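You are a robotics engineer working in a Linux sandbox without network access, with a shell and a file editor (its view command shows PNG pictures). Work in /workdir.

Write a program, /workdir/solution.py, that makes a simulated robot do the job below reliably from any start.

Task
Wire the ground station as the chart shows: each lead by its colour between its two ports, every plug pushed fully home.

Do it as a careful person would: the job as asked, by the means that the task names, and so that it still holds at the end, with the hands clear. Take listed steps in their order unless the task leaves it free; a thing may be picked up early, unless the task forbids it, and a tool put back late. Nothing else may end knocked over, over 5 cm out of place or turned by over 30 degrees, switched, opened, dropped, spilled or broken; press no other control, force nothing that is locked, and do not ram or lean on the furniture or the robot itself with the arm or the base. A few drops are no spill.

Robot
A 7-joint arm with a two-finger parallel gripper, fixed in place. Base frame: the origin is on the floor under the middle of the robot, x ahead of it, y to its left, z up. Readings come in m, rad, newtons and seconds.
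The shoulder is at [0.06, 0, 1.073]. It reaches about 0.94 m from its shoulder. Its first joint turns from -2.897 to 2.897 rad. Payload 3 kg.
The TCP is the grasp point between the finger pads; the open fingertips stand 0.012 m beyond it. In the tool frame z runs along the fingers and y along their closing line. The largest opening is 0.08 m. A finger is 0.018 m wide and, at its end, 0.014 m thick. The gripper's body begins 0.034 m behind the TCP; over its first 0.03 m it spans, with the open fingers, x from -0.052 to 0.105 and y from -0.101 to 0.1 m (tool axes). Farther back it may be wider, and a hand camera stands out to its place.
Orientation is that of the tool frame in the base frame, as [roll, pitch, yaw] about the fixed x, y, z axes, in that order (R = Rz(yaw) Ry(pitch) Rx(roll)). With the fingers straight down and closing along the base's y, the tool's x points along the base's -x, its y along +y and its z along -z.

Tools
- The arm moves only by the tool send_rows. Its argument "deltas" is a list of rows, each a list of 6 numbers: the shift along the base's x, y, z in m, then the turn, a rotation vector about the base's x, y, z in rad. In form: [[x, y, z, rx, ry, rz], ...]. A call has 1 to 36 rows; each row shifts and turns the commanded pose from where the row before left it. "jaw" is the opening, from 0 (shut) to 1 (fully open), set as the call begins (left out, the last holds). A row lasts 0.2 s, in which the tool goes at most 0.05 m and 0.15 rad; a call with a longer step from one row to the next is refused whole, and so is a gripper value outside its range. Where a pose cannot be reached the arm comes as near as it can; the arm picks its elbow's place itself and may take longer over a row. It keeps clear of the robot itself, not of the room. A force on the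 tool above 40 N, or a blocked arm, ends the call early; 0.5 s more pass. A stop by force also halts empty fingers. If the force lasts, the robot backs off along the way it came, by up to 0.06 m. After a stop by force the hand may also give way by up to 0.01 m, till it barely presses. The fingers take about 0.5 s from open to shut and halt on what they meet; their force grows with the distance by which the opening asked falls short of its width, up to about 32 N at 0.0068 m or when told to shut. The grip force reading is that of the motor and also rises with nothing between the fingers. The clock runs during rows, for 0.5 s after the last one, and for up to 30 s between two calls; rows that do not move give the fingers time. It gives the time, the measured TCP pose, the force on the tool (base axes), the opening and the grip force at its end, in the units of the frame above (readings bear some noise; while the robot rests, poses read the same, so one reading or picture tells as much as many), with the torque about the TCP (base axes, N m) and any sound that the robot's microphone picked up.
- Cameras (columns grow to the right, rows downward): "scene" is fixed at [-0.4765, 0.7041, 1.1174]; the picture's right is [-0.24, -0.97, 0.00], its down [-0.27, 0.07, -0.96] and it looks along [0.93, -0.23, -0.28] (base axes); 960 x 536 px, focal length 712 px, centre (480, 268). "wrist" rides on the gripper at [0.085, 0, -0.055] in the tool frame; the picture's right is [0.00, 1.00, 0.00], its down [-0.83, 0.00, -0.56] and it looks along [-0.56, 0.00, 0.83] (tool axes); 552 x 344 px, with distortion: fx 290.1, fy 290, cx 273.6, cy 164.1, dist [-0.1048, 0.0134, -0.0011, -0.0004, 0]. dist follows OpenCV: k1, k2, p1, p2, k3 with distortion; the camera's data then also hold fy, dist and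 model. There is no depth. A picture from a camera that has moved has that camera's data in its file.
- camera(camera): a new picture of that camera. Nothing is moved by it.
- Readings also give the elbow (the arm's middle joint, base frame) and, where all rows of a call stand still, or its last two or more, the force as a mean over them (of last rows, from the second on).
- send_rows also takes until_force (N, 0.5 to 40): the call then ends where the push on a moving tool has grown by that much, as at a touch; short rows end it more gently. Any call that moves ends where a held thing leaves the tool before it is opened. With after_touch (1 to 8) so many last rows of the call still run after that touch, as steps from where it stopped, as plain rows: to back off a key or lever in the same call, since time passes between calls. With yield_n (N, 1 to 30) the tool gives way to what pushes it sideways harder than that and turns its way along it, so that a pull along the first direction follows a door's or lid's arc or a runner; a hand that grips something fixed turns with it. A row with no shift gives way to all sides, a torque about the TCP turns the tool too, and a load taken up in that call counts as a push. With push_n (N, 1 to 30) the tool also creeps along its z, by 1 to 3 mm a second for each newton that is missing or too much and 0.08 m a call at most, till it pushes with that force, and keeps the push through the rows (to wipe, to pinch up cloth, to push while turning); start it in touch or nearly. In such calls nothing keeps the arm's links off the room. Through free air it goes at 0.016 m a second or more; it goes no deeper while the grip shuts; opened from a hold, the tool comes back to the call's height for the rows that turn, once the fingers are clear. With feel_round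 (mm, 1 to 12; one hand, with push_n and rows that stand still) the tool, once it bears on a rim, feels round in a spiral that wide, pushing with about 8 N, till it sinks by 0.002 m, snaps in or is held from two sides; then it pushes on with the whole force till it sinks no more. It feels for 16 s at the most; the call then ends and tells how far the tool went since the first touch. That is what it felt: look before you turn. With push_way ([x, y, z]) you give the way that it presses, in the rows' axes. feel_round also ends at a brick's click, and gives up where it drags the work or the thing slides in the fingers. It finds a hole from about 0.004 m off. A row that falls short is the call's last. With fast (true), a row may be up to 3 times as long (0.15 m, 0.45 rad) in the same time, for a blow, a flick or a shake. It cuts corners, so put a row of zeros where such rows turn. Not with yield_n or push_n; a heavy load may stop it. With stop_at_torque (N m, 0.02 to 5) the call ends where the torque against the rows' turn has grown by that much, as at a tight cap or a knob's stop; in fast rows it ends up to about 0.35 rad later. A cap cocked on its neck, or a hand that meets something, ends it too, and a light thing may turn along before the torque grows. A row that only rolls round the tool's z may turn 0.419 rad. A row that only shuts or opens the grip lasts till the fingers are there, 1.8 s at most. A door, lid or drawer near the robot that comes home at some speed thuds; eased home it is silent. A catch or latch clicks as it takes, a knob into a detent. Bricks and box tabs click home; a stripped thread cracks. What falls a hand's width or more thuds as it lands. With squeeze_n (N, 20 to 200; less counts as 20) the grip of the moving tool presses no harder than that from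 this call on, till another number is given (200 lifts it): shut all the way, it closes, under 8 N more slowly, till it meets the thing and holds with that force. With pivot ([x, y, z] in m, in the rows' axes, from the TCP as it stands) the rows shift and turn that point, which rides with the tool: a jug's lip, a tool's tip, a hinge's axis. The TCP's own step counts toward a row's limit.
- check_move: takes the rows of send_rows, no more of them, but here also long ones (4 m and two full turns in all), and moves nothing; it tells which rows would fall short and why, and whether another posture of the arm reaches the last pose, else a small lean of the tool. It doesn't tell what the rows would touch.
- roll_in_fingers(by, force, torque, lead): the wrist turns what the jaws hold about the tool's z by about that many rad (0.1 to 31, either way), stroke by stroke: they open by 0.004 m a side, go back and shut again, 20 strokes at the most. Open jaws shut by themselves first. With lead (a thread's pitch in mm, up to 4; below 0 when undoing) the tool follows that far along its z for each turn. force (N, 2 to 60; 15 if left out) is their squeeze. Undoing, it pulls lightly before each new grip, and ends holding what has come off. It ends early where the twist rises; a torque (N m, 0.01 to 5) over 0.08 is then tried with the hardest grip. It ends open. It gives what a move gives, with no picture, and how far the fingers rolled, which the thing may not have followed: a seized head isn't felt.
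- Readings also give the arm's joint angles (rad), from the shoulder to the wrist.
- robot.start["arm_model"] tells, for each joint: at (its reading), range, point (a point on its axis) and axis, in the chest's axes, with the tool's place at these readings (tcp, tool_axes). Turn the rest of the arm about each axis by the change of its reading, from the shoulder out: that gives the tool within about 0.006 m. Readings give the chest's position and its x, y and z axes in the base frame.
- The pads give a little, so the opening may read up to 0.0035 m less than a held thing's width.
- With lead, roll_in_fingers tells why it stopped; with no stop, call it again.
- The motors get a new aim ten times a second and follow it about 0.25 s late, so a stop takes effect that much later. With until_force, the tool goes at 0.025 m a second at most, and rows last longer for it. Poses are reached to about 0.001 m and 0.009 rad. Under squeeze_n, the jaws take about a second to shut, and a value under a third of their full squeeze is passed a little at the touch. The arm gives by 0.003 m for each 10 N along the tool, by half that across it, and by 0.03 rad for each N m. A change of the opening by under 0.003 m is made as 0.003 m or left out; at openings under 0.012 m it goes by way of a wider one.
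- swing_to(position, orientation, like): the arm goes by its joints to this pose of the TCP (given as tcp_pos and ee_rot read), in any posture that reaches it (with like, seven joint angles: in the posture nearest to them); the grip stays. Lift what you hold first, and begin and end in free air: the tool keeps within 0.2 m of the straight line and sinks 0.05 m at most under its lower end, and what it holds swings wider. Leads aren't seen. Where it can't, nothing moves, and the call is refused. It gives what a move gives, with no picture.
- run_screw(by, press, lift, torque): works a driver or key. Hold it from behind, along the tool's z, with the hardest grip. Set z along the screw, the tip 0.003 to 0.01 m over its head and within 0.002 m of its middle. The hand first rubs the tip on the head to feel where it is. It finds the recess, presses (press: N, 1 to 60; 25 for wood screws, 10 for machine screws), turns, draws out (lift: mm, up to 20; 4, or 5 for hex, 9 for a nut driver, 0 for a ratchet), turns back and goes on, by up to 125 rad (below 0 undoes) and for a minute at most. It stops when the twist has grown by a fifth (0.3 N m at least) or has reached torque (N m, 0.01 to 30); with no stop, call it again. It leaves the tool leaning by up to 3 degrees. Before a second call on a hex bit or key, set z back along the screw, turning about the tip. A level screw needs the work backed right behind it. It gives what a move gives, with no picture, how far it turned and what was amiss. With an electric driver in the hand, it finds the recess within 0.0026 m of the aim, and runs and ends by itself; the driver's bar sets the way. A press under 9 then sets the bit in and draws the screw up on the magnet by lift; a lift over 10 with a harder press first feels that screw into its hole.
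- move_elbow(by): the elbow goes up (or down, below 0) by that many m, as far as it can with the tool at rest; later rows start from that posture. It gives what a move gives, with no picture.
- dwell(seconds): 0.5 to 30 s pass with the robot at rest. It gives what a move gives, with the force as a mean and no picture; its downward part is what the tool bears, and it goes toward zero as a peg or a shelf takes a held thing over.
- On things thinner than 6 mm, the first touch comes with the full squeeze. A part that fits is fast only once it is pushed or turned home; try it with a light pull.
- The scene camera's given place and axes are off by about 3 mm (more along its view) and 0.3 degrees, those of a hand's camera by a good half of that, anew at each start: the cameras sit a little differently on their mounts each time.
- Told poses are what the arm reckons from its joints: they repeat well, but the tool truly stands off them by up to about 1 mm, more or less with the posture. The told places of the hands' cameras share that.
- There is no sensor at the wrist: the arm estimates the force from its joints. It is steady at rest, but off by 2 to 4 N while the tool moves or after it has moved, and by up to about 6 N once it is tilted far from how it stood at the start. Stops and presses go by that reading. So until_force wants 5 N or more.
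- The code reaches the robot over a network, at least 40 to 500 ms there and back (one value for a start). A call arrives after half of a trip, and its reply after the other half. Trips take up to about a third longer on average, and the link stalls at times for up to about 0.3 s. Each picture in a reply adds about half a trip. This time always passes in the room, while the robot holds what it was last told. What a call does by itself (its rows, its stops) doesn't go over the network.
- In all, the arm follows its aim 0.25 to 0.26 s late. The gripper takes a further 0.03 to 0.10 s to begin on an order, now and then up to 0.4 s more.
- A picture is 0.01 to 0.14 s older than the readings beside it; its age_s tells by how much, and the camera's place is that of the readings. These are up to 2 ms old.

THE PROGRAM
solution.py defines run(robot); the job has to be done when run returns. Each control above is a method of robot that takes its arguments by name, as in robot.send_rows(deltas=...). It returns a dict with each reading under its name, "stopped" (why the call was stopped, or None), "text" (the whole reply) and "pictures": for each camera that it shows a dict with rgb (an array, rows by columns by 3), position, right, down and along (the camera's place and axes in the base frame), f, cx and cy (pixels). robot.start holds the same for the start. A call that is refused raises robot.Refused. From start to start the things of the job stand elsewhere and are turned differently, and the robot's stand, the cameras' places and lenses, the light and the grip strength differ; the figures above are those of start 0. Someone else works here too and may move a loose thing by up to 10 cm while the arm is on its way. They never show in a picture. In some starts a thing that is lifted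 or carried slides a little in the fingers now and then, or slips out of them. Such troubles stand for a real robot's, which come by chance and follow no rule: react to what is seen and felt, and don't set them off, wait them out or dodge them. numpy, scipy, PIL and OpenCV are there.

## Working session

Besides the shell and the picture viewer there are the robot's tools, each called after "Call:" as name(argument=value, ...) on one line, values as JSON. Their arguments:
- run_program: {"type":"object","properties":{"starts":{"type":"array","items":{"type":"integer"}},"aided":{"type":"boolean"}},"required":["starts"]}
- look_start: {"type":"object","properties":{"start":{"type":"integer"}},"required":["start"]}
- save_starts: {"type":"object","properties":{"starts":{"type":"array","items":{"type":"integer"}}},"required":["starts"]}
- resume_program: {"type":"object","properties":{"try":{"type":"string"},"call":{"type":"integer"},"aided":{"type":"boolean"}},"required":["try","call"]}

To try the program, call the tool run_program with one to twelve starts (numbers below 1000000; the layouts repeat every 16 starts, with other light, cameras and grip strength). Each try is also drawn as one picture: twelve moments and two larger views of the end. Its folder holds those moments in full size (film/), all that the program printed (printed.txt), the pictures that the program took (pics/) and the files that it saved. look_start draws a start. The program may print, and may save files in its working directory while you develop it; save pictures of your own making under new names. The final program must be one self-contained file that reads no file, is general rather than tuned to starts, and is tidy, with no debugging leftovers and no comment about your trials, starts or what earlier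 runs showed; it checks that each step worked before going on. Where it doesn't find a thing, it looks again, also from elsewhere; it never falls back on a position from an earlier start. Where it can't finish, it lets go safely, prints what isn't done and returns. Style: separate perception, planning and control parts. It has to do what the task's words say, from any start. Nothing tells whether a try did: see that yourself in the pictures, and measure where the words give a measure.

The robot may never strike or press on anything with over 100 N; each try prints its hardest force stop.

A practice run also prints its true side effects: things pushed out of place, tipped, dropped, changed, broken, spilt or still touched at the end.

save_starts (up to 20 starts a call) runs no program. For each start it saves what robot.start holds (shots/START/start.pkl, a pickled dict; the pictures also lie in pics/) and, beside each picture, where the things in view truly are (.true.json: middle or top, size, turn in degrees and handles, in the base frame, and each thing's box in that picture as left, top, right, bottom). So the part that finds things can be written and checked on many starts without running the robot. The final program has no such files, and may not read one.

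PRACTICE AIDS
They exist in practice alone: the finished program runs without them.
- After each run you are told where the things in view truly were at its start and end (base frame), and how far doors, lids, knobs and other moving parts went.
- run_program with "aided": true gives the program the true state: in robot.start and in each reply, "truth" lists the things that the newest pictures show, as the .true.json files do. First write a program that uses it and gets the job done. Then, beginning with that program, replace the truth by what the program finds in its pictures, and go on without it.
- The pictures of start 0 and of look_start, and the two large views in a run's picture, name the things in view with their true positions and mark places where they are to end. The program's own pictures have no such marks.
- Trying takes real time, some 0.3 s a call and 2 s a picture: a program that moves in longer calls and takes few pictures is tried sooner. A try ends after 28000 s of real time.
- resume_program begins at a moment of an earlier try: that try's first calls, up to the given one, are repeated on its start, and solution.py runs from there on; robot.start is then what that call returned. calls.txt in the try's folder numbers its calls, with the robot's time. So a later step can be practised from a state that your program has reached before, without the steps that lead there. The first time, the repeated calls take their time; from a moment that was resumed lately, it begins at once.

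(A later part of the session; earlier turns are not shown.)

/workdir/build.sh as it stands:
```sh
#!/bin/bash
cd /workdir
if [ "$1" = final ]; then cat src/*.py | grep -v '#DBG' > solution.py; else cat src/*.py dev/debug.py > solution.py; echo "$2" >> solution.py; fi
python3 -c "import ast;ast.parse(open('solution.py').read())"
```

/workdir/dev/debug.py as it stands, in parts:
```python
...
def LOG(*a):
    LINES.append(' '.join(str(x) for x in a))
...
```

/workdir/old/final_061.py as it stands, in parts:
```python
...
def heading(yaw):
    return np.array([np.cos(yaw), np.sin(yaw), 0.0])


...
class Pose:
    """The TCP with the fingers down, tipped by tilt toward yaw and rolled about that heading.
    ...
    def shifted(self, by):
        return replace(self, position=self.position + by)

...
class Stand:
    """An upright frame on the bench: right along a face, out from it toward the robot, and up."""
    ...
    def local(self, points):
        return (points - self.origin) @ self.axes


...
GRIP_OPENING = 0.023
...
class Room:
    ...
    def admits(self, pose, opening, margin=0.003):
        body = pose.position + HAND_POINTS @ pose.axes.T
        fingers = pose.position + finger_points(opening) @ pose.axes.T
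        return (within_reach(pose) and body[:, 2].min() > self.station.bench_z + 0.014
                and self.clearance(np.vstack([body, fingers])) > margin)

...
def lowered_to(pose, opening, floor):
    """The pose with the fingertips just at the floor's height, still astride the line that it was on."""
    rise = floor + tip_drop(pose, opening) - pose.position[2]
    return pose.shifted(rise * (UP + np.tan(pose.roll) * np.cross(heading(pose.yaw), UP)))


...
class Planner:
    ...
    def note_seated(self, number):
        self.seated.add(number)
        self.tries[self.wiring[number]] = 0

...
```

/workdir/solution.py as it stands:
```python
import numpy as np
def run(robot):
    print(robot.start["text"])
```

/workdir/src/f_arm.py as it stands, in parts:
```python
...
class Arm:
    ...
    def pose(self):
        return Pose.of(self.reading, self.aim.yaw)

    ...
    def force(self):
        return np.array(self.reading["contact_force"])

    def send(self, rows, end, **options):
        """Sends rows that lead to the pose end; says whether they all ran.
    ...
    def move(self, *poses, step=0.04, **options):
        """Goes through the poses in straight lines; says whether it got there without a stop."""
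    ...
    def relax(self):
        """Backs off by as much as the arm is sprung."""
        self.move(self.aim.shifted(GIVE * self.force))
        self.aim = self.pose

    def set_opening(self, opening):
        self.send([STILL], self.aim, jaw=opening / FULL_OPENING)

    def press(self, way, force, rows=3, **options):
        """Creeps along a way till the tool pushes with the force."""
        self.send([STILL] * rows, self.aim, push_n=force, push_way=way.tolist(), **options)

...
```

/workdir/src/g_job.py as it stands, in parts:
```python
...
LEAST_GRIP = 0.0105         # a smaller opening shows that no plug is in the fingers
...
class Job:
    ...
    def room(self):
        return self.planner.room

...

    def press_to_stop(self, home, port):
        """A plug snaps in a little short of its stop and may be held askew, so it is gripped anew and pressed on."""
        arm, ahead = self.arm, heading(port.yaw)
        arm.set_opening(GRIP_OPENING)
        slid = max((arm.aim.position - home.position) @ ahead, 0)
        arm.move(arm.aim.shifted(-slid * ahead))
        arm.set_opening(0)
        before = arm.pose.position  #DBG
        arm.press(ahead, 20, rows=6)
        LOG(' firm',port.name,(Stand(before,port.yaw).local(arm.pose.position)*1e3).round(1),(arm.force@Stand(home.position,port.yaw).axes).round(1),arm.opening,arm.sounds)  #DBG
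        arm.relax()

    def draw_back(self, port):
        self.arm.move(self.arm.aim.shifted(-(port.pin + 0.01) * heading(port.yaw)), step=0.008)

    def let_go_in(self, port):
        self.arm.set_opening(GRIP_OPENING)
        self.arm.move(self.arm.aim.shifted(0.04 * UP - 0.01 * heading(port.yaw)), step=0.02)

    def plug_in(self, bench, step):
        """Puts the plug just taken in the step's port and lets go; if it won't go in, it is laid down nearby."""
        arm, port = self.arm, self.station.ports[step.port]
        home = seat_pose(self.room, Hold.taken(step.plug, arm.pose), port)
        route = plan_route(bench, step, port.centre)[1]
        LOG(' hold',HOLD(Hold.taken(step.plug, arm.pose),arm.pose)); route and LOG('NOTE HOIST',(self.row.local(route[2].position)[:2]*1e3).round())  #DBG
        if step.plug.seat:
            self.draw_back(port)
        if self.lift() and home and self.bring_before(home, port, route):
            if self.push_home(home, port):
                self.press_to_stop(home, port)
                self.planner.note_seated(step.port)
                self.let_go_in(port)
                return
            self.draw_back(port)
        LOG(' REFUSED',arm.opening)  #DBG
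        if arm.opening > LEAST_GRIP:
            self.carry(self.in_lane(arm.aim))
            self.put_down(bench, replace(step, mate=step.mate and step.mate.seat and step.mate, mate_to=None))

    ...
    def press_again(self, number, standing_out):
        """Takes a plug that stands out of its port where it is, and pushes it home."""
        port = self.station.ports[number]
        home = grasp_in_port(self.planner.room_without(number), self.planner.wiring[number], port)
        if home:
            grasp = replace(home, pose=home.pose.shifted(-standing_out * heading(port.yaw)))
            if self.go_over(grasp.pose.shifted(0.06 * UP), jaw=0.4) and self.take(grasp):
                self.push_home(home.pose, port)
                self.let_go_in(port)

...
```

```bash
cd /workdir && cp old/final_061.py solution.py && md5sum solution.py && diff -r src old/src_061 && echo same_src; ls runs/06[3-6]*; cat src/e_plan.py | sed -n 1,260p
```

```text
30b8af4b25fdc348a2993d2ca19d1a90  solution.py
same_src
runs/063_start319:
calls.txt
film
film.png
printed.txt
solution.py

runs/064_start319:
calls.txt
film
film.png
printed.txt
solution.py

runs/065_start319:
calls.txt
film
film.png
printed.txt
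solution.py

runs/066_start319:
calls.txt
film
film.png
printed.txt
solution.py


# ======================================================================================
# Planning
# ======================================================================================

SHOULDER = np.array([0.06, 0.0, 1.073])
WRIST_REACH = 0.710         # shoulder to wrist with the elbow all but straight
FINGER_TIP, FINGER_HALF_WIDTH, FINGER_THICKNESS = 0.012, 0.009, 0.014
GRIP_OPENING = 0.023
GRASP_LIMIT = 3.5           # a grasp that costs more is too likely to catch something else
RUN_INS = {0.0: 0.0, 0.035: 1.3, 0.05: 1.7, -0.04: 2.2, -0.055: 2.6}    # cost by how far ahead the fingers land
USUAL_TILT = 0.2
CARRY_HEIGHT, CARRY_LANE = 0.07, 0.11    # a held plug travels this high and at least this far from the row
APPROACH_HEIGHT = 0.10      # and comes to its port from this height
HOIST_HEIGHT = 0.49         # held this high by one plug, a lead hangs clear of the bench and the other cords
LANDING_HEIGHT = 0.40       # held this high, its other plug has come down on the bench
HOIST_TILT, TRAVEL_TILT = 0.5, -0.15
CORD_TRAIL = 0.04           # the cord leaves a held plug this far behind the TCP
TAUT_SPAN = 0.38            # from there to the lead's other plug, when that begins to be drawn along
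REST_AREA = ((-0.25, 0.10, 0), (ROW_LENGTH + 0.02, 0.23, 0))     # where plugs may be laid, in the row's frame
LANDING_AREA = ((-0.20, 0.14, 0), (ROW_LENGTH, 0.24, 0))         # where a hoisted lead's other plug may come to lie
IN_THE_WAY = 0.04           # a loose plug this near a lead's ports, along the row, would end up under its cord
BERTH = 0.055               # the width of bench that a plug set aside takes

HAND_POINTS = np.vstack([
    lattice((-0.024, -0.102, 0.035), (0.024, 0.102, 0.035), 0.008),     # the body's underside
    lattice((-0.032, -0.102, 0.060), (0.032, 0.102, 0.100), 0.020),     # the body
    lattice((0.030, -0.018, 0.039), (0.053, 0.018, 0.090), 0.012),      # the box on its front
    lattice((-0.106, -0.018, 0.034), (-0.040, 0.018, 0.090), 0.012),    # the camera
    lattice((-0.055, -0.055, 0.120), (0.055, 0.055, 0.240), 0.030)])    # the wrist


def finger_points(opening):
    tip = lattice((-FINGER_HALF_WIDTH, 0, -FINGER_TIP), (FINGER_HALF_WIDTH, FINGER_THICKNESS, 0.008), 0.007)
    root = lattice((-0.010, 0.012, 0.022), (0.010, 0.030, 0.022), 0.007)
    finger = np.vstack([tip, root]) + (0, opening / 2, 0)
    return np.vstack([finger, finger * (1, -1, 1)])


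def bearing_of(point):
    return float(np.arctan2(point[1], point[0] - SHOULDER[0]))


def within_reach(pose):
    """Whether the arm reaches the pose, with the wrist's last joint short of its stops."""
    up = pose.axes[:, 2]
    to_shoulder = SHOULDER - pose.position - 0.207 * up
    rise = to_shoulder @ up
    return (np.hypot(np.linalg.norm(to_shoulder - rise * up) - 0.088, rise) < WRIST_REACH
            and -1.7 < pose.yaw - bearing_of(pose.position) < 3.3)


def drawn_within_reach(view):
    """A pose to look from, drawn toward the robot and tipped away from it as far as the reach asks."""
    for _ in range(15):
        if not within_reach(view):
            view = replace(view.shifted(-0.01 * heading(bearing_of(view.position))), tilt=view.tilt + 0.04)
    return view


class Room:
    """What the hand has to keep off: the devices with screen and aerials, the chart, and the plugs that are in."""

    def __init__(self, station, seated):
        self.station, self.row = station, station.row
        self.boxes, numbers = [], itertools.count()
        for kind, stand in zip(DEVICE_TYPES, station.stands):
            boxes = [((-kind.width / 2, -kind.depth, -0.1), (kind.width / 2, 0, CASE_HEIGHT))]
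            boxes += {"monitor": [((-0.066, -0.075, 0), (0.066, -0.034, 0.150))],
                      "receiver": [((-0.066, -0.072, 0), (0.066, -0.044, 0.152))],
                      "hub": [((-0.25, -0.40, 0), (0.35, -0.120, 0.360))]}.get(kind.name, [])
            boxes += [((offset - 0.007, 0, PORT_HEIGHT - 0.007), (offset + 0.007, 0.039, PORT_HEIGHT + 0.007))
                      for _, offset, _ in kind.ports if next(numbers) in seated]
            self.boxes.append((stand, np.array(boxes)))

    def clearance(self, points):
        gaps = []
        for stand, boxes in self.boxes:
            local = stand.local(points)[:, None]
            beyond = np.maximum(np.maximum(boxes[:, 0] - local, local - boxes[:, 1]), 0)
            gaps.append(np.sqrt((beyond ** 2).sum(2).min()))
        return min(gaps)

    def admits(self, pose, opening, margin=0.003):
        body = pose.position + HAND_POINTS @ pose.axes.T
        fingers = pose.position + finger_points(opening) @ pose.axes.T
        return (within_reach(pose) and body[:, 2].min() > self.station.bench_z + 0.014
                and self.clearance(np.vstack([body, fingers])) > margin)

    def admits_descent(self, pose, opening):
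        return all(self.admits(pose.shifted(rise * UP), opening) for rise in (0, 0.03, 0.06))


def tip_drop(pose, opening):
    """How far below the TCP the lowest corner of the fingertips lies."""
    half = opening / 2 + FINGER_THICKNESS
    return -(box_corners((-FINGER_HALF_WIDTH, -half, -FINGER_TIP), (FINGER_HALF_WIDTH, half, 0)) @ pose.axes[2]).min()


def wrist_yaws(yaw, row):
    """The heading as the wrist can reach it, going round one way or the other."""
    turned = row.yaw + wrap(yaw - row.yaw)
    return turned, turned + 2 * np.pi


def seat_pose(room, hold, port):
    """The pose in which the held plug is home in the port; None if the hand can't be there."""
    for roll in (0.0, 0.12, -0.12, 0.24, -0.24):
        pose = Pose(np.zeros(3), wrist_yaws(port.yaw, room.row)[0], -hold.pitch, roll)
        pose = pose.shifted(Plug.seated(hold.colour, port).centre - pose.axes @ hold.offset)
        if room.admits(pose, GRIP_OPENING, 0.0015):
            return pose
    return None


@dataclass(frozen=True)
class Grasp:
    """The fingers come down run_in ahead of the pose and slide into it, which pushes a neighbouring plug away."""
    pose: Pose
    opening: float
    run_in: float = 0.0
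    cost: float = 0.0

    @property
    def landing(self):
        return self.pose.shifted(self.run_in * heading(self.pose.yaw))

    def lands_on(self, points):
        """Whether the fingertips would come down on one of the points, or astride it."""
        right, out, up = Stand(self.landing.position - FINGER_TIP * self.pose.axes[:, 2], self.pose.yaw).local(points).T
        return ((abs(right) < self.opening / 2 + FINGER_THICKNESS + 0.002) & (abs(out) < FINGER_HALF_WIDTH + 0.003)
                & (up > 0)).any()


def finger_tracks(pose, inner, opening, z):
    """Points at height z that the fingertips come down on or sweep over as they shut to inner."""
    side = lattice((-0.011, inner, 0), (0.011, opening / 2 + FINGER_THICKNESS, 0), 0.002)
    flat = replace(pose, tilt=0.0, roll=0.0)
    tips = pose.position - FINGER_TIP * pose.axes[:, 2]
    return np.append(tips[:2], z) + np.vstack([side, side * (1, -1, 1)]) @ flat.axes.T


def lowered_to(pose, opening, floor):
    """The pose with the fingertips just at the floor's height, still astride the line that it was on."""
    rise = floor + tip_drop(pose, opening) - pose.position[2]
    return pose.shifted(rise * (UP + np.tan(pose.roll) * np.cross(heading(pose.yaw), UP)))


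def grasp_options(plug, clutter, for_port):
    """The ways to take a plug, the cheapest first, by how unusual each is and by what lies across the plug."""
    along = np.arange(-0.03, 0.026, 0.002)
    covered = clutter(np.array([plug.along(x) + 0.006 * UP for x in along]))
    tilts = (USUAL_TILT, 0.15, 0.28, 0.36) if for_port else (USUAL_TILT, 0.32, 0.05, -0.15, -0.35)
    backs = {back: 60 * abs(back - 0.002) + covered @ np.where(abs(along + back) < 0.0105, 1.5, 0.25)
             for back in ((0.002, 0.0, 0.005, 0.008) if for_port else (0.002, 0.008, -0.004, -0.009))}
    options = itertools.product((0,) if for_port else (0, np.pi), (0, 0.15, -0.15, 0.3, -0.3), tilts,
                                (0, 0.12, -0.12), backs, (0.0015, 0.005), RUN_INS)
    return sorted((0.3 * flip + 3 * abs(skew) + 2 * abs(tilt - USUAL_TILT) + 5 * abs(roll) + backs[back]
                   + 100 * (rise - 0.0015) + RUN_INS[run_in], flip, skew, tilt, roll, back, rise, run_in)
                  for flip, skew, tilt, roll, back, rise, run_in in options)


def plan_grasp(room, bench, plug, port, limit):
    """The best grasp on a plug's grip: one that can go on into the port or, without a port, any that moves it."""
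    bench_z, clutter, tops, best = room.station.bench_z, bench.clutter_round(plug), bench.tops_round(plug), None
    for cost, flip, skew, tilt, roll, back, rise, run_in in grasp_options(plug, clutter, bool(port)):
        if cost >= limit:
            break
        opening = GRIP_OPENING + 0.02 * abs(skew)
        for yaw in wrist_yaws(plug.yaw + flip + skew, room.row):
            pose = Pose(plug.along(-back), yaw, tilt + np.clip(plug.pitch * np.cos(flip), -0.4, 0.15), roll)
            pose = lowered_to(pose, opening, max(bench_z + rise, plug.centre[2] - BODY_WIDTH / 2))
            grasp = Grasp(pose, opening, run_in * np.cos(flip))
            if not within_reach(pose) or grasp.lands_on(tops):
                continue
            in_way = clutter(finger_tracks(grasp.landing, 0.008, opening, bench_z + 0.004)).mean()
            total = cost + in_way * (15 if rise > 0.004 else 40)
            if (total < limit and all(room.admits_descent(p, opening) for p in (grasp.landing, pose))
                    and (not port or seat_pose(room, Hold.taken(plug, pose), port))):
                best, limit = replace(grasp, cost=total), total
    return best


def grasp_in_port(room, colour, port):
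    """The grasp on a plug that is home in the port; None if the hand can't be there."""
    pose = seat_pose(room, Hold(colour, np.array([0.0, 0.0, -0.008]), -USUAL_TILT), port)
    return pose and Grasp(pose, GRIP_OPENING)


@dataclass(frozen=True)
class Step:
    """Take the plug to the port of this number or, with no port, lay it in the berth, a stretch along the row.

    The lead's other plug, its mate, should end near the place mate_to along the row; None leaves it as it is.
    """
    plug: Plug
    mate: Plug
    grasp: Grasp
    port: int = None
    berth: tuple = (-np.inf, np.inf)
    mate_to: float = None


def plan_rest(room, bench, step, near):
    """The pose in which to lay down the step's plug: near a point, on bare bench, in its berth, facing the row."""
    row, plug, pose = room.row, step.plug, step.grasp.pose
    foot = np.append(plug.centre[:2], room.station.bench_z)
    places = lattice(*REST_AREA, 0.01)
    spots = row.at(*places.T)
    costs = (30 * bench.value(cv2.blur(bench.occupied(plug.colour, 0.4), (29, 33)), spots)
             + 4 * np.linalg.norm(spots - near, axis=1) + 6 * abs(places[:, 1] - 0.16)
             + 50 * abs(places[:, 0] - places[:, 0].clip(*step.berth)))
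    if step.mate and step.mate.seat:
        costs += 50 * np.maximum(np.linalg.norm(spots - step.mate.centre, axis=1) + CORD_TRAIL - TAUT_SPAN, 0)
    for spot in spots[costs.argsort()[:400]]:
        if not within_reach(Pose(spot + 0.05 * UP + 0.02 * row.ahead, row.yaw, USUAL_TILT)):
            continue
        for off in (0, 0.5, -0.5, 1, -1):
            for yaw in wrist_yaws(pose.yaw + row.yaw + off - plug.yaw, row):
                rest = replace(pose, position=spot + turn((yaw - pose.yaw) * UP) @ (pose.position - foot), yaw=yaw)
                if room.admits_descent(rest, GRIP_OPENING):
                    return rest
    return pose


def strides(points):
    return np.linalg.norm(np.diff(points, axis=0), axis=1)


def polyline(corners):
    return np.vstack([np.linspace(a, b, int(length / 0.004) + 2)
                      for a, b, length in zip(corners, corners[1:], strides(corners))])


def dragged(point, path):
    """The track of a loose plug whose cord is drawn along the path."""
    track = [point]
    for puller in path:
        way = puller - track[-1]
        track.append(track[-1] + way * max(1 - TAUT_SPAN / np.linalg.norm(way), 0))
    return np.array(track)


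def drag_cost(bench, step, goal):
    """The risk in carrying a plug low to a goal, its loose mate trailing.

    Leads that touch may be wound round each other, a mate drawn over cords catches on them, and one that ends on the
    wrong side leaves a twist in the cord.
    """
    row, occupied = bench.row, bench.occupied(step.plug.colour, 0)
    start, end = row.local(np.array([step.plug.centre, goal]))[:, 0]
    path = polyline([step.plug.centre, row.at(end, CARRY_LANE, 0), goal]) - CORD_TRAIL * row.ahead
    track = dragged(step.mate.centre, path)
    (before, _, _), (after, out, _) = row.local(track[[0, -1]])
    crossings = int((start < before) != (end < after)) + int((end < after) != (end < step.mate_to))
    cost = (0.5 * strides(path).sum() + 6 * bench.touches_others(step.plug.colour) + 1.5 * abs(after - step.mate_to)
            + crossings ** 2 + 200 * strides(track) @ bench.value(cv2.blur(occupied, (7, 7)), track[1:]))
    if strides(track).sum() > 0.01:
        cost += 30 * bench.value(cv2.blur(occupied, (29, 33)), track[-1]) + 20 * max(CARRY_LANE - out, 0)
```

```bash
cd /workdir && cat src/d_leads.py; cat dev/seat.py dev/closeups.py dev/steps.py
```

```text
# ======================================================================================
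# Perception: the leads
# ======================================================================================

@dataclass(frozen=True)
class Plug:
    """A plug by the middle of its grip; yaw and pitch give the way that its pin points."""
    colour: str
    centre: np.ndarray
    yaw: float
    pitch: float = 0.0
    roll: float = 0.0
    match: float = 0.0      # how well its outline covers what the pictures show, up to 1
    seat: Port = None

    @cached_property
    def axes(self):
        return Rotation.from_euler("ZYX", [self.yaw, -self.pitch, self.roll]).as_matrix()

    def along(self, distance):
        return self.centre + distance * self.axes[:, 0]

    @classmethod
    def seated(cls, colour, port):
        return cls(colour, port.centre - heading(port.yaw) * BODY_LENGTH / 2, port.yaw, seat=port)


def plug_parts():
    """Grip and cone, then the rooms that pin and cord may take, as the corners of convex pieces in the plug's axes."""
    half, flat, back = BODY_WIDTH / 2, BODY_WIDTH / 2 - 0.0015, -BODY_LENGTH / 2
    section = [(a * p, b * q) for a in (-1, 1) for b in (-1, 1) for p, q in ((half, flat), (flat, half))]
    angles = np.arange(12) * np.pi / 6

    def ring(x, radius):
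        return [(x, radius * np.cos(a), radius * np.sin(a)) for a in angles]

    tail = back - RELIEF_LENGTH
    return [np.array([(x, y, z) for x in (back, -back) for y, z in section]),
            np.array(ring(back, 0.0044) + ring(tail, 0.003)),
            np.array(ring(-back + 0.001, 0.003) + ring(-back + VIDEO_PIN, 0.003)),
            np.array(ring(tail, 0.003) + ring(tail - 0.012, 0.006))]


GRIP, CONE, PIN_ROOM, CORD_ROOM = plug_parts()
PLUG_TOP = np.vstack([lattice((*GRIP.min(0)[:2], BODY_WIDTH / 2), GRIP.max(0), 0.007),
                      lattice((CONE[:, 0].min(), -0.003, 0.003), PIN_ROOM.max(0), 0.007)])


class Sight:
    """A wrist view sorted by colour: a share per lead colour, the bare wood, and what hides the bench."""

    def __init__(self, view, station, seated=()):
        self.view = view
        self.fingers = finger_mask(view)
        cases = [np.zeros_like(self.fingers) for _ in DEVICE_TYPES]
        for mask, kind, stand in zip(cases, DEVICE_TYPES, station.stands):
            corners = box_corners((-kind.width / 2, -kind.depth, 0), (kind.width / 2, 0, CASE_HEIGHT))
            paint_hull(mask, view, stand.at(*corners.T))
        receiver, hub, every_case = (cv2.dilate(m, np.ones((3, 3))) > 0 for m in (*cases[:2], np.max(cases, 0)))
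        plugged = np.zeros_like(self.fingers)
        for plug, part in itertools.product(seated, (GRIP, CONE)):
            paint_hull(plugged, view, plug.centre + 1.15 * part @ plug.axes.T)
        self.cases = every_case
        self.hidden = every_case | (self.fingers > 0) | (plugged > 0)
        self.lookalikes = {"blue": receiver, "red": hub, "white": every_case}
        colour = log_colour(cv2.GaussianBlur(view.rgb, (0, 0), 0.6))
        woody = (abs(colour[..., 0] - 0.26) < 0.2) & (abs(colour[..., 1] - 0.42) < 0.2) & ~self.hidden
        wood = np.median(colour[woody], 0) if woody.sum() > 500 else np.array([0.25, 0.38, 4.8], np.float32)
        redness, yellowness, brightness = np.moveaxis(colour - wood, 2, 0)
        self.wood = (abs(redness) < 0.16) & (abs(yellowness - 1.3 * redness) < 0.16) & ~self.hidden
        weight = self.wood.astype(np.float32)
        light = cv2.blur(weight * brightness, (41, 41)) / (cv2.blur(weight, (41, 41)) + 0.02)
        coolness = -(redness + yellowness) / 2
        blue = ramp(coolness, 0.38, 0.56) * ramp(-yellowness, 0.3, 0.45)
        green = ramp(-redness, 0.2, 0.5) * ramp(yellowness - 0.5 * redness, 0.0, 0.2)
        tinted = cv2.dilate(np.maximum(blue, green), np.ones((3, 3)))
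        self.shares = {
            "red": ramp(redness - 0.4 * yellowness, 0.25, 0.6), "green": green, "blue": blue,
            "yellow": ramp(yellowness - 1.5 * redness, 0.2, 0.5) * ramp(yellowness, 0.1, 0.25) * (1 - tinted),
            "white": ramp(coolness, 0.07, 0.19) * ramp(brightness - light, -0.15, 0.1) * (1 - tinted)}

    def others(self, colour):
        return np.max([share for c, share in self.shares.items() if c != colour], 0)

    def telling(self, colour):
        """Where the picture tells whether the colour's lead is there: not behind fingers, leads or its like."""
        covered = (cv2.dilate(self.others(colour) * ~self.cases, np.ones((3, 3))) > 0.5) & (self.shares[colour] < 0.8)
        return ~(covered | (self.fingers > 0) | self.lookalikes.get(colour, False))


def outline_distance(view, centre, axes, pixels, parts=(GRIP, CONE)):
    """Signed distance in pixels from a plug's outline, negative inside."""
    distances = []
    for part in parts:
        corners = view.project(centre + part @ axes.T)
        hull = corners[cv2.convexHull(corners.astype(np.float32), returnPoints=False).ravel()]
        edges = np.roll(hull, -1, 0) - hull
        normals = np.column_stack([edges[:, 1], -edges[:, 0]]) / (np.linalg.norm(edges, axis=1)[:, None] + 1e-9)
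        distances.append((pixels @ normals.T - (hull * normals).sum(1)).max(1))
    return np.min(distances, 0)


def fit_outline(sights, colour, place, spread, margins):
    """Fits the numbers of place(numbers) -> (centre, axes), each near zero by its spread, to the colour seen.

    Returns the numbers and the worst overlap of outline and colour over the sights.
    """
    numbers = np.zeros(len(spread))
    known = [sight.telling(colour) for sight in sights]
    for margin in margins:
        centre, axes = place(numbers)
        patches = []
        for sight, usable in zip(sights, known):
            scale = sight.view.focal[0] / np.linalg.norm(centre - sight.view.position)
            rows, columns = np.nonzero(usable)
            pixels = np.column_stack([columns, rows]).astype(float)
            pixels = pixels[abs(pixels - sight.view.project(centre)).max(1) < 0.055 * scale]
            pixels = pixels[outline_distance(sight.view, centre, axes, pixels) < margin * scale + 1.5]
            unsure = (CORD_ROOM, PIN_ROOM) if colour == "white" else (CORD_ROOM,)
            pixels = pixels[(outline_distance(sight.view, centre, axes, pixels, unsure) > 0)
                            | (outline_distance(sight.view, centre, axes, pixels) < -1.5)]
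            seen = sight.shares[colour][pixels[:, 1].astype(int), pixels[:, 0].astype(int)]
            patches.append((sight.view, pixels, seen, max(1.5, 0.6 * margin * scale)))

        def covers(v):
            return [np.clip(0.5 - outline_distance(view, *place(v), pixels) / soft, 0, 1)
                    for view, pixels, _, soft in patches]

        def residuals(u):
            return np.concatenate([cover - patch[2] for cover, patch in zip(covers(u * spread), patches)] + [u])

        numbers = spread * least_squares(lambda u: residuals(u - 1), numbers / spread + 1, diff_step=0.01,
                                         max_nfev=12, ftol=1e-3).x - spread
    overlaps = [np.minimum(cover, seen).sum() / np.maximum(cover, seen).sum() if cover.sum() > 40 else 0.0
                for cover, (_, _, seen, _) in zip(covers(numbers), patches)]
    return numbers, min(overlaps)


def fit_plug(sights, plug, spread=(0.01, 0.01, 0.0002, 0.5, 0.001, 0.001)):
    """The plug's place, yaw, pitch and roll refined on the sights; by default it only slides and turns."""
    def moved(v):
        return Plug(plug.colour, plug.centre + v[:3], plug.yaw + v[3], plug.pitch + v[4], plug.roll + v[5])

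    numbers, match = fit_outline(sights, plug.colour, lambda v: (moved(v).centre, moved(v).axes), np.array(spread),
                                 (0.006, 0.002))
    return replace(moved(numbers), match=match)


def fit_lying_plug(sights, plug, bench_z):
    """The plug flat on the bench, unless the sights together show that it lies on something."""
    flat = fit_plug(sights, Plug(plug.colour, np.append(plug.centre[:2], bench_z + BODY_WIDTH / 2), plug.yaw))
    if flat.match > 0.82 or len(sights) < 2:
        return flat
    raised = fit_plug(sights, plug, (0.01, 0.01, 0.003, 0.5, 0.04, 0.04))
    propped = raised.centre[2] - flat.centre[2] > (0 if abs(raised.pitch) > 0.1 else 0.003)
    return raised if propped and raised.match > flat.match + 0.06 else flat


def stand_out(sight, plug):
    """How far a plug in a port stands out from home, and how well that agrees with the sight."""
    def drawn_out(v):
        return plug.along(-v[0]) + plug.axes[:, 1] * v[1], plug.axes

    numbers, match = fit_outline([sight], plug.colour, drawn_out, np.array([0.004, 0.0005]), (0.008, 0.003))
    return numbers[0], match


def plug_kernels(cell):
    """Filters that answer to a plug seen from above, one for each of 24 headings in the map's plane."""
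    ticks = np.arange(-14, 15) * cell
    right, out = np.meshgrid(ticks, ticks)
    kernels = {}
    for angle in np.arange(24) * np.pi / 12:
        x, y = -right * np.sin(angle) - out * np.cos(angle), abs(right * np.cos(angle) - out * np.sin(angle))
        body, cone = (abs(x) < 0.013) & (y < 0.0062), (x < -0.015) & (x > -0.025) & (y < 0.003)
        beside = (abs(x) < 0.024) & (y > 0.0095) & (y < 0.0135)
        front = (x > 0.017) & (x < 0.025) & (y < 0.004)
        kernels[angle] = (0.85 * body / body.sum() + 0.15 * cone / cone.sum()
                          - 0.4 * beside / beside.sum() - 0.25 * front / front.sum()).astype(np.float32)
    return kernels


class BenchMap:
    """The bench before the row, seen from above and pieced together from several sights."""
    CELL, LEFT = 0.002, -0.30

    def __init__(self, sights, station):
        self.sights, self.row = sights, station.row
        self.loose = []     # the plugs found lying on it
        right, out = np.meshgrid(np.arange(self.LEFT, 0.80, self.CELL), np.arange(0, 0.44, self.CELL))
        low, high = self.row.at(right, out, 0.003), self.row.at(right, out, 0.011)
        nearest = np.full(right.shape, np.inf)
        self.shares = {colour: np.zeros(right.shape, np.float32) for colour in COLOURS}
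        self.solids = {colour: np.zeros(right.shape, np.float32) for colour in COLOURS}
        self.wood = np.zeros(right.shape, bool)
        for sight in sights:
            view = sight.view
            distance = np.linalg.norm(low - view.position, axis=2)
            use = (view.sample((~sight.hidden).astype(np.float32), low) > 0.99) & (distance < nearest)
            nearest[use] = distance[use]
            self.wood[use] = view.sample(sight.wood.astype(np.float32), low)[use] > 0.5
            for colour, share in sight.shares.items():
                below = view.sample(share, low)
                self.shares[colour][use] = below[use]
                self.solids[colour][use] = np.minimum(below, view.sample(share, high))[use]
        wood = cv2.morphologyEx(self.wood.astype(np.uint8), cv2.MORPH_OPEN, np.ones((5, 5)))
        self.top = cv2.morphologyEx(wood, cv2.MORPH_CLOSE, np.ones((25, 25))).astype(np.float32)
        near_top = cv2.dilate(self.top, np.ones((5, 5)))
        self.shares["white"] *= near_top
        self.solids["white"] *= near_top

    def value(self, image, points):
        """The map image at the places under the points; zero off the map."""
        local = self.row.local(np.asarray(points))
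        cells = ((local[..., :2] - (self.LEFT, 0)) / self.CELL).reshape(1, -1, 2).astype(np.float32)
        return cv2.remap(image, cells[..., 0], cells[..., 1], cv2.INTER_LINEAR).reshape(local.shape[:-1])

    def others(self, colour):
        return np.max([share for c, share in self.shares.items() if c != colour], 0)

    def occupied(self, colour, own_weight):
        """Where there is no bare bench, the colour's own lead counting only by its weight."""
        own = cv2.dilate(self.shares[colour], np.ones((3, 3))) > 0.5
        return np.maximum(np.where(own, own_weight, ~self.wood), self.others(colour)).astype(np.float32)

    def touches_others(self, colour):
        """Whether the colour's lead lies on, under or against another one; specks such as pins don't count."""
        leads = {}
        for c, share in self.shares.items():
            _, labels, stats, _ = cv2.connectedComponentsWithStats((share > 0.7).astype(np.uint8))
            leads[c] = ((labels > 0) & (stats[labels, cv2.CC_STAT_AREA] > 25)).astype(np.uint8)
        return bool((cv2.dilate(leads.pop(colour), np.ones((5, 5))) & np.max(list(leads.values()), 0)).any())

    def sights_of(self, point):
        """The sights that show the point's surroundings, the nearest first."""
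        showing = [s for s in self.sights if s.view.shows(point, 12)
                   and not s.view.sample(s.fingers, point[None, None], cv2.INTER_NEAREST).any()]
        return sorted(showing, key=lambda s: np.linalg.norm(s.view.position - point))

    def shows_empty(self, port, colour):
        """Whether the port is in plain sight without a plug of the colour in it."""
        face = Stand(port.centre, port.yaw)
        mouth = face.at(*lattice((-0.004, 0, -0.004), (0.004, 0, 0.004), 0.001).T)[None]
        grip = face.at(*lattice((-0.004, 0.008, 0), (0.004, 0.026, 0), 0.002).T)[None]
        return any(s.view.sample(np.maximum(s.shares[colour], s.others(colour)), mouth).mean() < 0.5
                   and s.view.sample(s.shares[colour], grip).mean() < 0.8 for s in self.sights_of(port.centre)[:1])

    def clutter_round(self, plug):
        """A function that tells for points how much of any lead lies there, the plug itself left out."""
        sight = (self.sights_of(plug.centre) or self.sights)[0]
        own = np.zeros_like(sight.fingers)
        for part in (GRIP, CONE, PIN_ROOM):
            paint_hull(own, sight.view, plug.centre + part @ plug.axes.T)
        own = cv2.dilate(own, np.ones((5, 5))) > 0
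        others = np.max([s * ~own if c in (plug.colour, "white") else s for c, s in sight.shares.items()], 0)
        others = (ramp(others, 0.35, 0.7) * ~sight.hidden).astype(np.float32)
        return lambda points: sight.view.sample(others, points[None])[0]

    def plugs_of(self, colour):
        return [plug for plug in self.loose if plug.colour == colour]

    def tops_round(self, plug):
        """Points on the upper sides of the other loose plugs."""
        return np.reshape([p.centre + PLUG_TOP @ p.axes.T for p in self.loose
                           if np.linalg.norm(p.centre - plug.centre) > 0.01], (-1, 3))

    def find_plugs(self, colour, count):
        """Adds up to count plugs of the colour to the loose ones, the clearest first."""
        evidence = np.maximum(self.solids[colour], 0.35 * self.others(colour))
        kernels = plug_kernels(self.CELL)
        answers = np.array([cv2.filter2D(evidence, -1, k, borderType=cv2.BORDER_CONSTANT) for k in kernels.values()])
        best, plugs = answers.max(0), []
        for _ in range(count + 2 if count else 0):
            j, i = np.unravel_index(best.argmax(), best.shape)
            if best[j, i] < 0.4:
                break
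            centre = self.row.at(self.LEFT + i * self.CELL, j * self.CELL, BODY_WIDTH / 2)
            yaw = self.row.yaw + list(kernels)[answers[:, j, i].argmax()]
            cv2.circle(best, (int(i), int(j)), 6, 0, -1)
            sights = self.sights_of(centre)[:2]
            if sights and all(np.linalg.norm(centre - p.along(-0.005)) > 0.02 or p.match < 0.6 for p in plugs):
                plugs.append(max((fit_lying_plug(sights, Plug(colour, centre, yaw + flip), self.row.origin[2])
                                  for flip in (0, np.pi)), key=self.likelihood))
        kept = []
        for plug in sorted(plugs, key=self.likelihood, reverse=True):
            if plug.match > 0.5 and all(np.linalg.norm(plug.centre - p.centre) > 0.012 for p in kept):
                kept.append(plug)
        self.loose += kept[:count]

    def likelihood(self, plug):
        """The plug's match, raised where a cord leads on from its cone; that tells its front from its back."""
        yaws = plug.yaw + np.radians(np.arange(-40, 41, 4))
        rays = np.multiply.outer(np.arange(0.004, 0.03, 0.002), np.array([heading(yaw) for yaw in yaws]))
        evidence = np.maximum(self.shares[plug.colour], 0.5 * self.others(plug.colour))
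        tail = plug.along(-BODY_LENGTH / 2 - RELIEF_LENGTH)
        return plug.match + 0.2 * self.value(evidence, tail - rays).mean(0).max()


@dataclass(frozen=True)
class Hold:
    """How a plug sits in the fingers: its middle from the TCP in the hand's axes, and its pitch in them."""
    colour: str
    offset: np.ndarray
    pitch: float

    @classmethod
    def taken(cls, plug, pose):
        """The hold that comes of shutting the fingers at the pose: they centre the plug and turn it square."""
        forward, _, up = plug.axes[:, 0] @ pose.axes
        return cls(plug.colour, (plug.centre - pose.position) @ pose.axes * (1, 0, 1), np.arctan2(up, forward))
import glob,re,sys,numpy as np
np.set_printoptions(precision=1,suppress=True,linewidth=150)
for f in sorted(f for p in sys.argv[1:] for f in glob.glob(f'/workdir/runs/{p}_start*/log.txt')):
    L=open(f).read().split('\n'); ins={}
    for l in L:
        if l.startswith('insp'):
            for m in re.finditer(r'(\d):(-?[\d.]+)/(\d+)',l): ins.setdefault(int(m[1]),float(m[2]))
    raw=np.array([ins.get(k,np.nan) for k in range(10)])
    d=raw-[-0.1,-0.5,-0.3,-0.1,-2.,-1.1,-1.1,-1.25,-0.7,-1.2]; d-=np.nanmedian(d)
    print(f.split('/')[-2],'raw',raw,'rel',d)
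    for l in L:
        if l.startswith(' firm'): print('   ',l)
import sys,glob
from PIL import Image, ImageDraw
runs=sorted(glob.glob(f'/workdir/runs/{sys.argv[1]}_start*'))
W,H=330,170
M=Image.new('RGB',(W*4,H*len(runs)))
for r,run in enumerate(runs):
    for c,f in enumerate(sorted(glob.glob(run+'/pics/*_wrist.png'),key=lambda s:int(s.split('/')[-1].split('_')[0]))[-4:]):
        im=Image.open(f).convert('RGB').rotate(180).crop((111,70,441,240))
        if c==0: ImageDraw.Draw(im).text((3,3),run.split('/')[-1],fill=(255,0,255))
        M.paste(im,(c*W,r*H))
M.save('/tmp/m.png')
import sys,glob,json,numpy as np,cv2
sys.path.insert(0,'/workdir')
sys.dont_write_bytecode=True
import solution as S
for run in sorted(r for p in sys.argv[1:] for r in glob.glob(f'/workdir/runs/{p}_start*')):
    calls=[l.split() for l in open(run+'/calls.txt') if l[0].isdigit()]
    cams=[(int(c[0]),float(c[1])) for c in calls if c[3]=='camera']
    pics=sorted(glob.glob(run+'/pics/*_wrist.json'),key=lambda s:int(s.split('/')[-1].split('_')[0]))[1:]
    assert len(pics)==len(cams),(len(pics),len(cams))
    out=[];since=0
    for k in range(10,len(cams)-1):
        j=json.load(open(pics[k])); z=j['position'][2]-0.74
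        if z<0.2 and k<len(cams)-4:
            rgb=cv2.imread(pics[k][:-4]+'png')[...,::-1]
            v=S.View.of(dict(j,rgb=rgb))
            tool=v.axes@np.array([[0,1,0],[-0.83,0,-0.56],[-0.56,0,0.83]])
            tcp=v.position-tool@np.array([0.085,0,-0.055])
            u,w=np.rint(v.project(np.append(tcp[:2],0.75))).astype(int)
            r,g,b=np.median(rgb[max(w-4,0):w+5,u-3:u+4].reshape(-1,3),0)+1
            c='R' if r>1.9*g else 'B' if b>1.5*r else 'G' if g>1.3*r else 'Y' if g>1.9*b else 'W' if b>0.8*r else '?'
            out.append(f"{'' if since==4 else '['+str(since)+']'}{c}{cams[k+1][0]-cams[k][0]-1}@{pics[k].split('/')[-1].split('_')[0]}"); since=0
        else: since+=1
    print(run[-3:],len(out),' '.join(out),since)
```

```bash
cd /workdir && grep -h "push_n" runs/060_start*/log.txt | grep "send 6" | cut -c1-200 | head -8; echo; grep -h "push_n" runs/060_start*/log.txt | grep -c "send 6";  grep -h "push_n" runs/060_start*/log.txt | grep "send 6" | grep -ci "stop\|limit"; echo holds; grep -h "^ hold" runs/05[0-9]_start*/log.txt runs/060_start*/log.txt 2>/dev/null | python3 -c "
import sys,re,numpy as np
z=[float(re.findall(r'-?\d+\.\d*',l)[2]) for l in sys.stdin]
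print(len(z),np.percentile(z,[0,1,5,10,25,50,75,100]))"; for r in runs/058_* runs/059_* runs/061_* runs/062_*; do echo $r $(stat -c %y $r/pics/$(ls -tr $r/pics | head -1) | cut -c12-19) $(stat -c %y $r/calls.txt | cut -c12-19); done; sed -n 260,440p src/e_plan.py | grep -n "def room\|def note_seated\|def room_without" -A6
```

```text
 send 6 {'push_n': 20} t 285.6 err [0.4 0.6 1.2] 0.008 F [-12.2 -16.4   6.5] w 0.012   q [ 1.3  1.3  0.1  0.8 -0.2  0.9  0.6] 
 send 6 {'push_n': 20} t 345.2 err [0.1 0.1 0.1] 0.011 F [-13.1 -20.3   7.3] w 0.012   q [ 1.   1.   0.1  1.3 -0.3  0.6  0.5] 
 send 6 {'push_n': 20} t 406.0 err [-0.1  0.3  0.1] 0.017 F [ -9.9 -21.5   7.7] w 0.012   q [ 1.2  1.1  0.1  1.1 -0.3  0.8  0.6] 
 send 6 {'push_n': 20} t 463.2 err [ 0.1 -0.1 -0.1] 0.005 F [-13.2 -15.1   8.3] w 0.012   q [ 0.7  0.9  0.2  1.6 -0.3  0.5  0.2] 
 send 6 {'push_n': 20} t 526.9 err [ 1.4  1.  -0.2] 0.007 F [-13.2 -14.3   2.5] w 0.012   q [ 0.9  1.   0.2  1.4 -0.3  0.6  0.5] 
 send 6 {'push_n': 20} t 583.5 err [1.8 2.1 1.7] 0.006 F [-15.7 -17.2   6.7] w 0.012   q [ 0.7  0.9  0.2  1.6 -0.4  0.5  0.3] 
 send 6 {'push_n': 20} t 689.0 err [2.1 2.  1.3] 0.003 F [-16.3 -15.5   8. ] w 0.012   q [ 0.5  0.9  0.1  1.5 -0.   0.5 -0.2] 
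 send 6 {'push_n': 20} t 742.6 err [1.3 1.3 0.5] 0.003 F [-15.9 -15.4   6.7] w 0.012   q [ 0.8  0.9 -0.1  1.6  0.1  0.5 -0.1] 

40
0
holds
115 [-16.    -12.786  -9.9    -9.3    -9.     -8.7    -8.4    -6.1  ]
runs/058_start128903 00:00:00 00:00:00
runs/058_start205314 00:00:00 00:00:00
runs/058_start389109 00:00:00 00:00:00
runs/058_start48016 00:00:00 00:00:00
runs/058_start540822 00:00:00 00:00:00
runs/058_start66420 00:00:00 00:00:00
runs/058_start731057 00:00:00 00:00:00
runs/058_start917443 00:00:00 00:00:00
runs/059_start17614 00:00:00 00:00:00
runs/059_start273929 00:00:00 00:00:00
runs/059_start352015 00:00:00 00:00:00
runs/059_start460812 00:00:00 00:00:00
runs/059_start655370 00:00:00 00:00:00
runs/059_start802408 00:00:00 00:00:00
runs/059_start91531 00:00:00 00:00:00
runs/059_start984013 00:00:00 00:00:00
runs/061_start304 00:00:00 00:00:00
runs/061_start305 00:00:00 00:00:00
runs/061_start306 00:00:00 00:00:00
runs/061_start307 00:00:00 00:00:00
runs/061_start308 00:00:00 00:00:00
runs/061_start309 00:00:00 00:00:00
runs/061_start310 00:00:00 00:00:00
runs/061_start311 00:00:00 00:00:00
runs/062_start312 00:00:00 00:00:00
runs/062_start313 00:00:00 00:00:00
runs/062_start314 00:00:00 00:00:00
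runs/062_start315 00:00:00 00:00:00
runs/062_start316 00:00:00 00:00:00
runs/062_start317 00:00:00 00:00:00
runs/062_start318 00:00:00 00:00:00
runs/062_start319 00:00:00 00:00:00
56:    def room(self):
57-        return Room(self.station, self.seated)
58-
59:    def room_without(self, number):
60-        return Room(self.station, self.seated - {number})
61-
62-    def seated_plug(self, number):
63-        return Plug.seated(self.wiring[number], self.station.ports[number])
64-
65:    def note_seated(self, number):
66-        self.seated.add(number)
67-        self.tries[self.wiring[number]] = 0
68-
69-    def free_ports(self, colour):
70-        return [n for n in self.pairs[colour] if n not in self.seated]
71-
```

```bash
cd /workdir && python3 - <<'EOF'
p='src/g_job.py'; s=open(p).read()
old=s[s.index("    def press_to_stop(self, home, port):"):s.index("    def draw_back(self, port):")]
new='''    def press_to_stop(self, home, port):
        """A plug snaps in a little short of its stop and may be held askew, so it is gripped anew and pressed on.

        The new grip reaches below the plug's middle. Says whether it held and the press ran through.
        """
        arm, ahead = self.arm, heading(port.yaw)
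        arm.set_opening(GRIP_OPENING)
        slid = max((arm.aim.position - home.position) @ ahead, 0)
        grip = arm.aim.shifted(-slid * ahead)
        deeper = lowered_to(grip, GRIP_OPENING, port.centre[2] - 0.003)
        if deeper.position[2] < grip.position[2] and self.room.admits(deeper, GRIP_OPENING, 0.0015):
            grip = deeper
        arm.move(grip)
        arm.set_opening(0)
        before = arm.pose.position  #DBG
        pressed = arm.opening > LEAST_GRIP and arm.press(ahead, 20, rows=6)
        LOG(' firm',port.name,(Stand(before,port.yaw).local(arm.pose.position)*1e3).round(1),(arm.force@Stand(home.position,port.yaw).axes).round(1),arm.opening,arm.sounds)  #DBG
        arm.relax()
        return pressed

'''
s=s.replace(old,new)
old2='''                self.press_to_stop(home, port)
                self.planner.note_seated(step.port)
                self.let_go_in(port)
                return
'''
new2='''                pressed = self.press_to_stop(home, port)
                self.planner.note_seated(step.port)
                self.let_go_in(port)
                if not pressed:
                    self.press_again(step.port, 0.0)
                return
'''
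assert old2 in s
s=s.replace(old2,new2)
s=s.replace('"""Takes a plug that stands out of its port where it is, and pushes it home."""','"""Takes a plug that may stand out of its port where it is, and pushes it home."""')
open(p,'w').write(s)
p='src/f_arm.py'; s=open(p).read()
old='''        """Creeps along a way till the tool pushes with the force."""
        self.send('''
new='''        """Creeps along a way till the tool pushes with the force; says whether it ran without a stop."""
        return self.send('''
assert old in s
open(p,'w').write(s.replace(old,new))
EOF
./build.sh final && diff old/final_061.py solution.py; awk 'length>120' solution.py; grep -n "LOG\|STATE\|DBG" solution.py
python3 - <<'EOF'
import sys; sys.dont_write_bytecode=True; sys.path.insert(0,'/workdir')
import numpy as np, solution as S
# the geometry of the failed grip: how far is it lowered, and is a usual grip left alone?
for z in (0.7953,0.7847,0.7862):
    g=S.Pose(np.array([0.4172,0.462,z]),0.78,0.189)
    print(z, round((S.lowered_to(g,S.GRIP_OPENING,0.776-0.003).position[2]-z)*1e3,1))
EOF
```

```text
1366,1367c1366,1367
<         """Creeps along a way till the tool pushes with the force."""
<         self.send([STILL] * rows, self.aim, push_n=force, push_way=way.tolist(), **options)
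---
>         """Creeps along a way till the tool pushes with the force; says whether it ran without a stop."""
>         return self.send([STILL] * rows, self.aim, push_n=force, push_way=way.tolist(), **options)
1648c1648,1651
<         """A plug snaps in a little short of its stop and may be held askew, so it is gripped anew and pressed on."""
---
>         """A plug snaps in a little short of its stop and may be held askew, so it is gripped anew and pressed on.
> 
>         The new grip reaches below the plug's middle. Says whether it held and the press ran through.
>         """
1652c1655,1659
<         arm.move(arm.aim.shifted(-slid * ahead))
---
>         grip = arm.aim.shifted(-slid * ahead)
>         deeper = lowered_to(grip, GRIP_OPENING, port.centre[2] - 0.003)
>         if deeper.position[2] < grip.position[2] and self.room.admits(deeper, GRIP_OPENING, 0.0015):
>             grip = deeper
>         arm.move(grip)
1654c1661
<         arm.press(ahead, 20, rows=6)
---
>         pressed = arm.opening > LEAST_GRIP and arm.press(ahead, 20, rows=6)
1655a1663
>         return pressed
1673c1681
<                 self.press_to_stop(home, port)
---
>                 pressed = self.press_to_stop(home, port)
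1675a1684,1685
>                 if not pressed:
>                     self.press_again(step.port, 0.0)
1697c1707
<         """Takes a plug that stands out of its port where it is, and pushes it home."""
---
>         """Takes a plug that may stand out of its port where it is, and pushes it home."""
0.7953 -8.8
0.7847 1.8
0.7862 0.3
```

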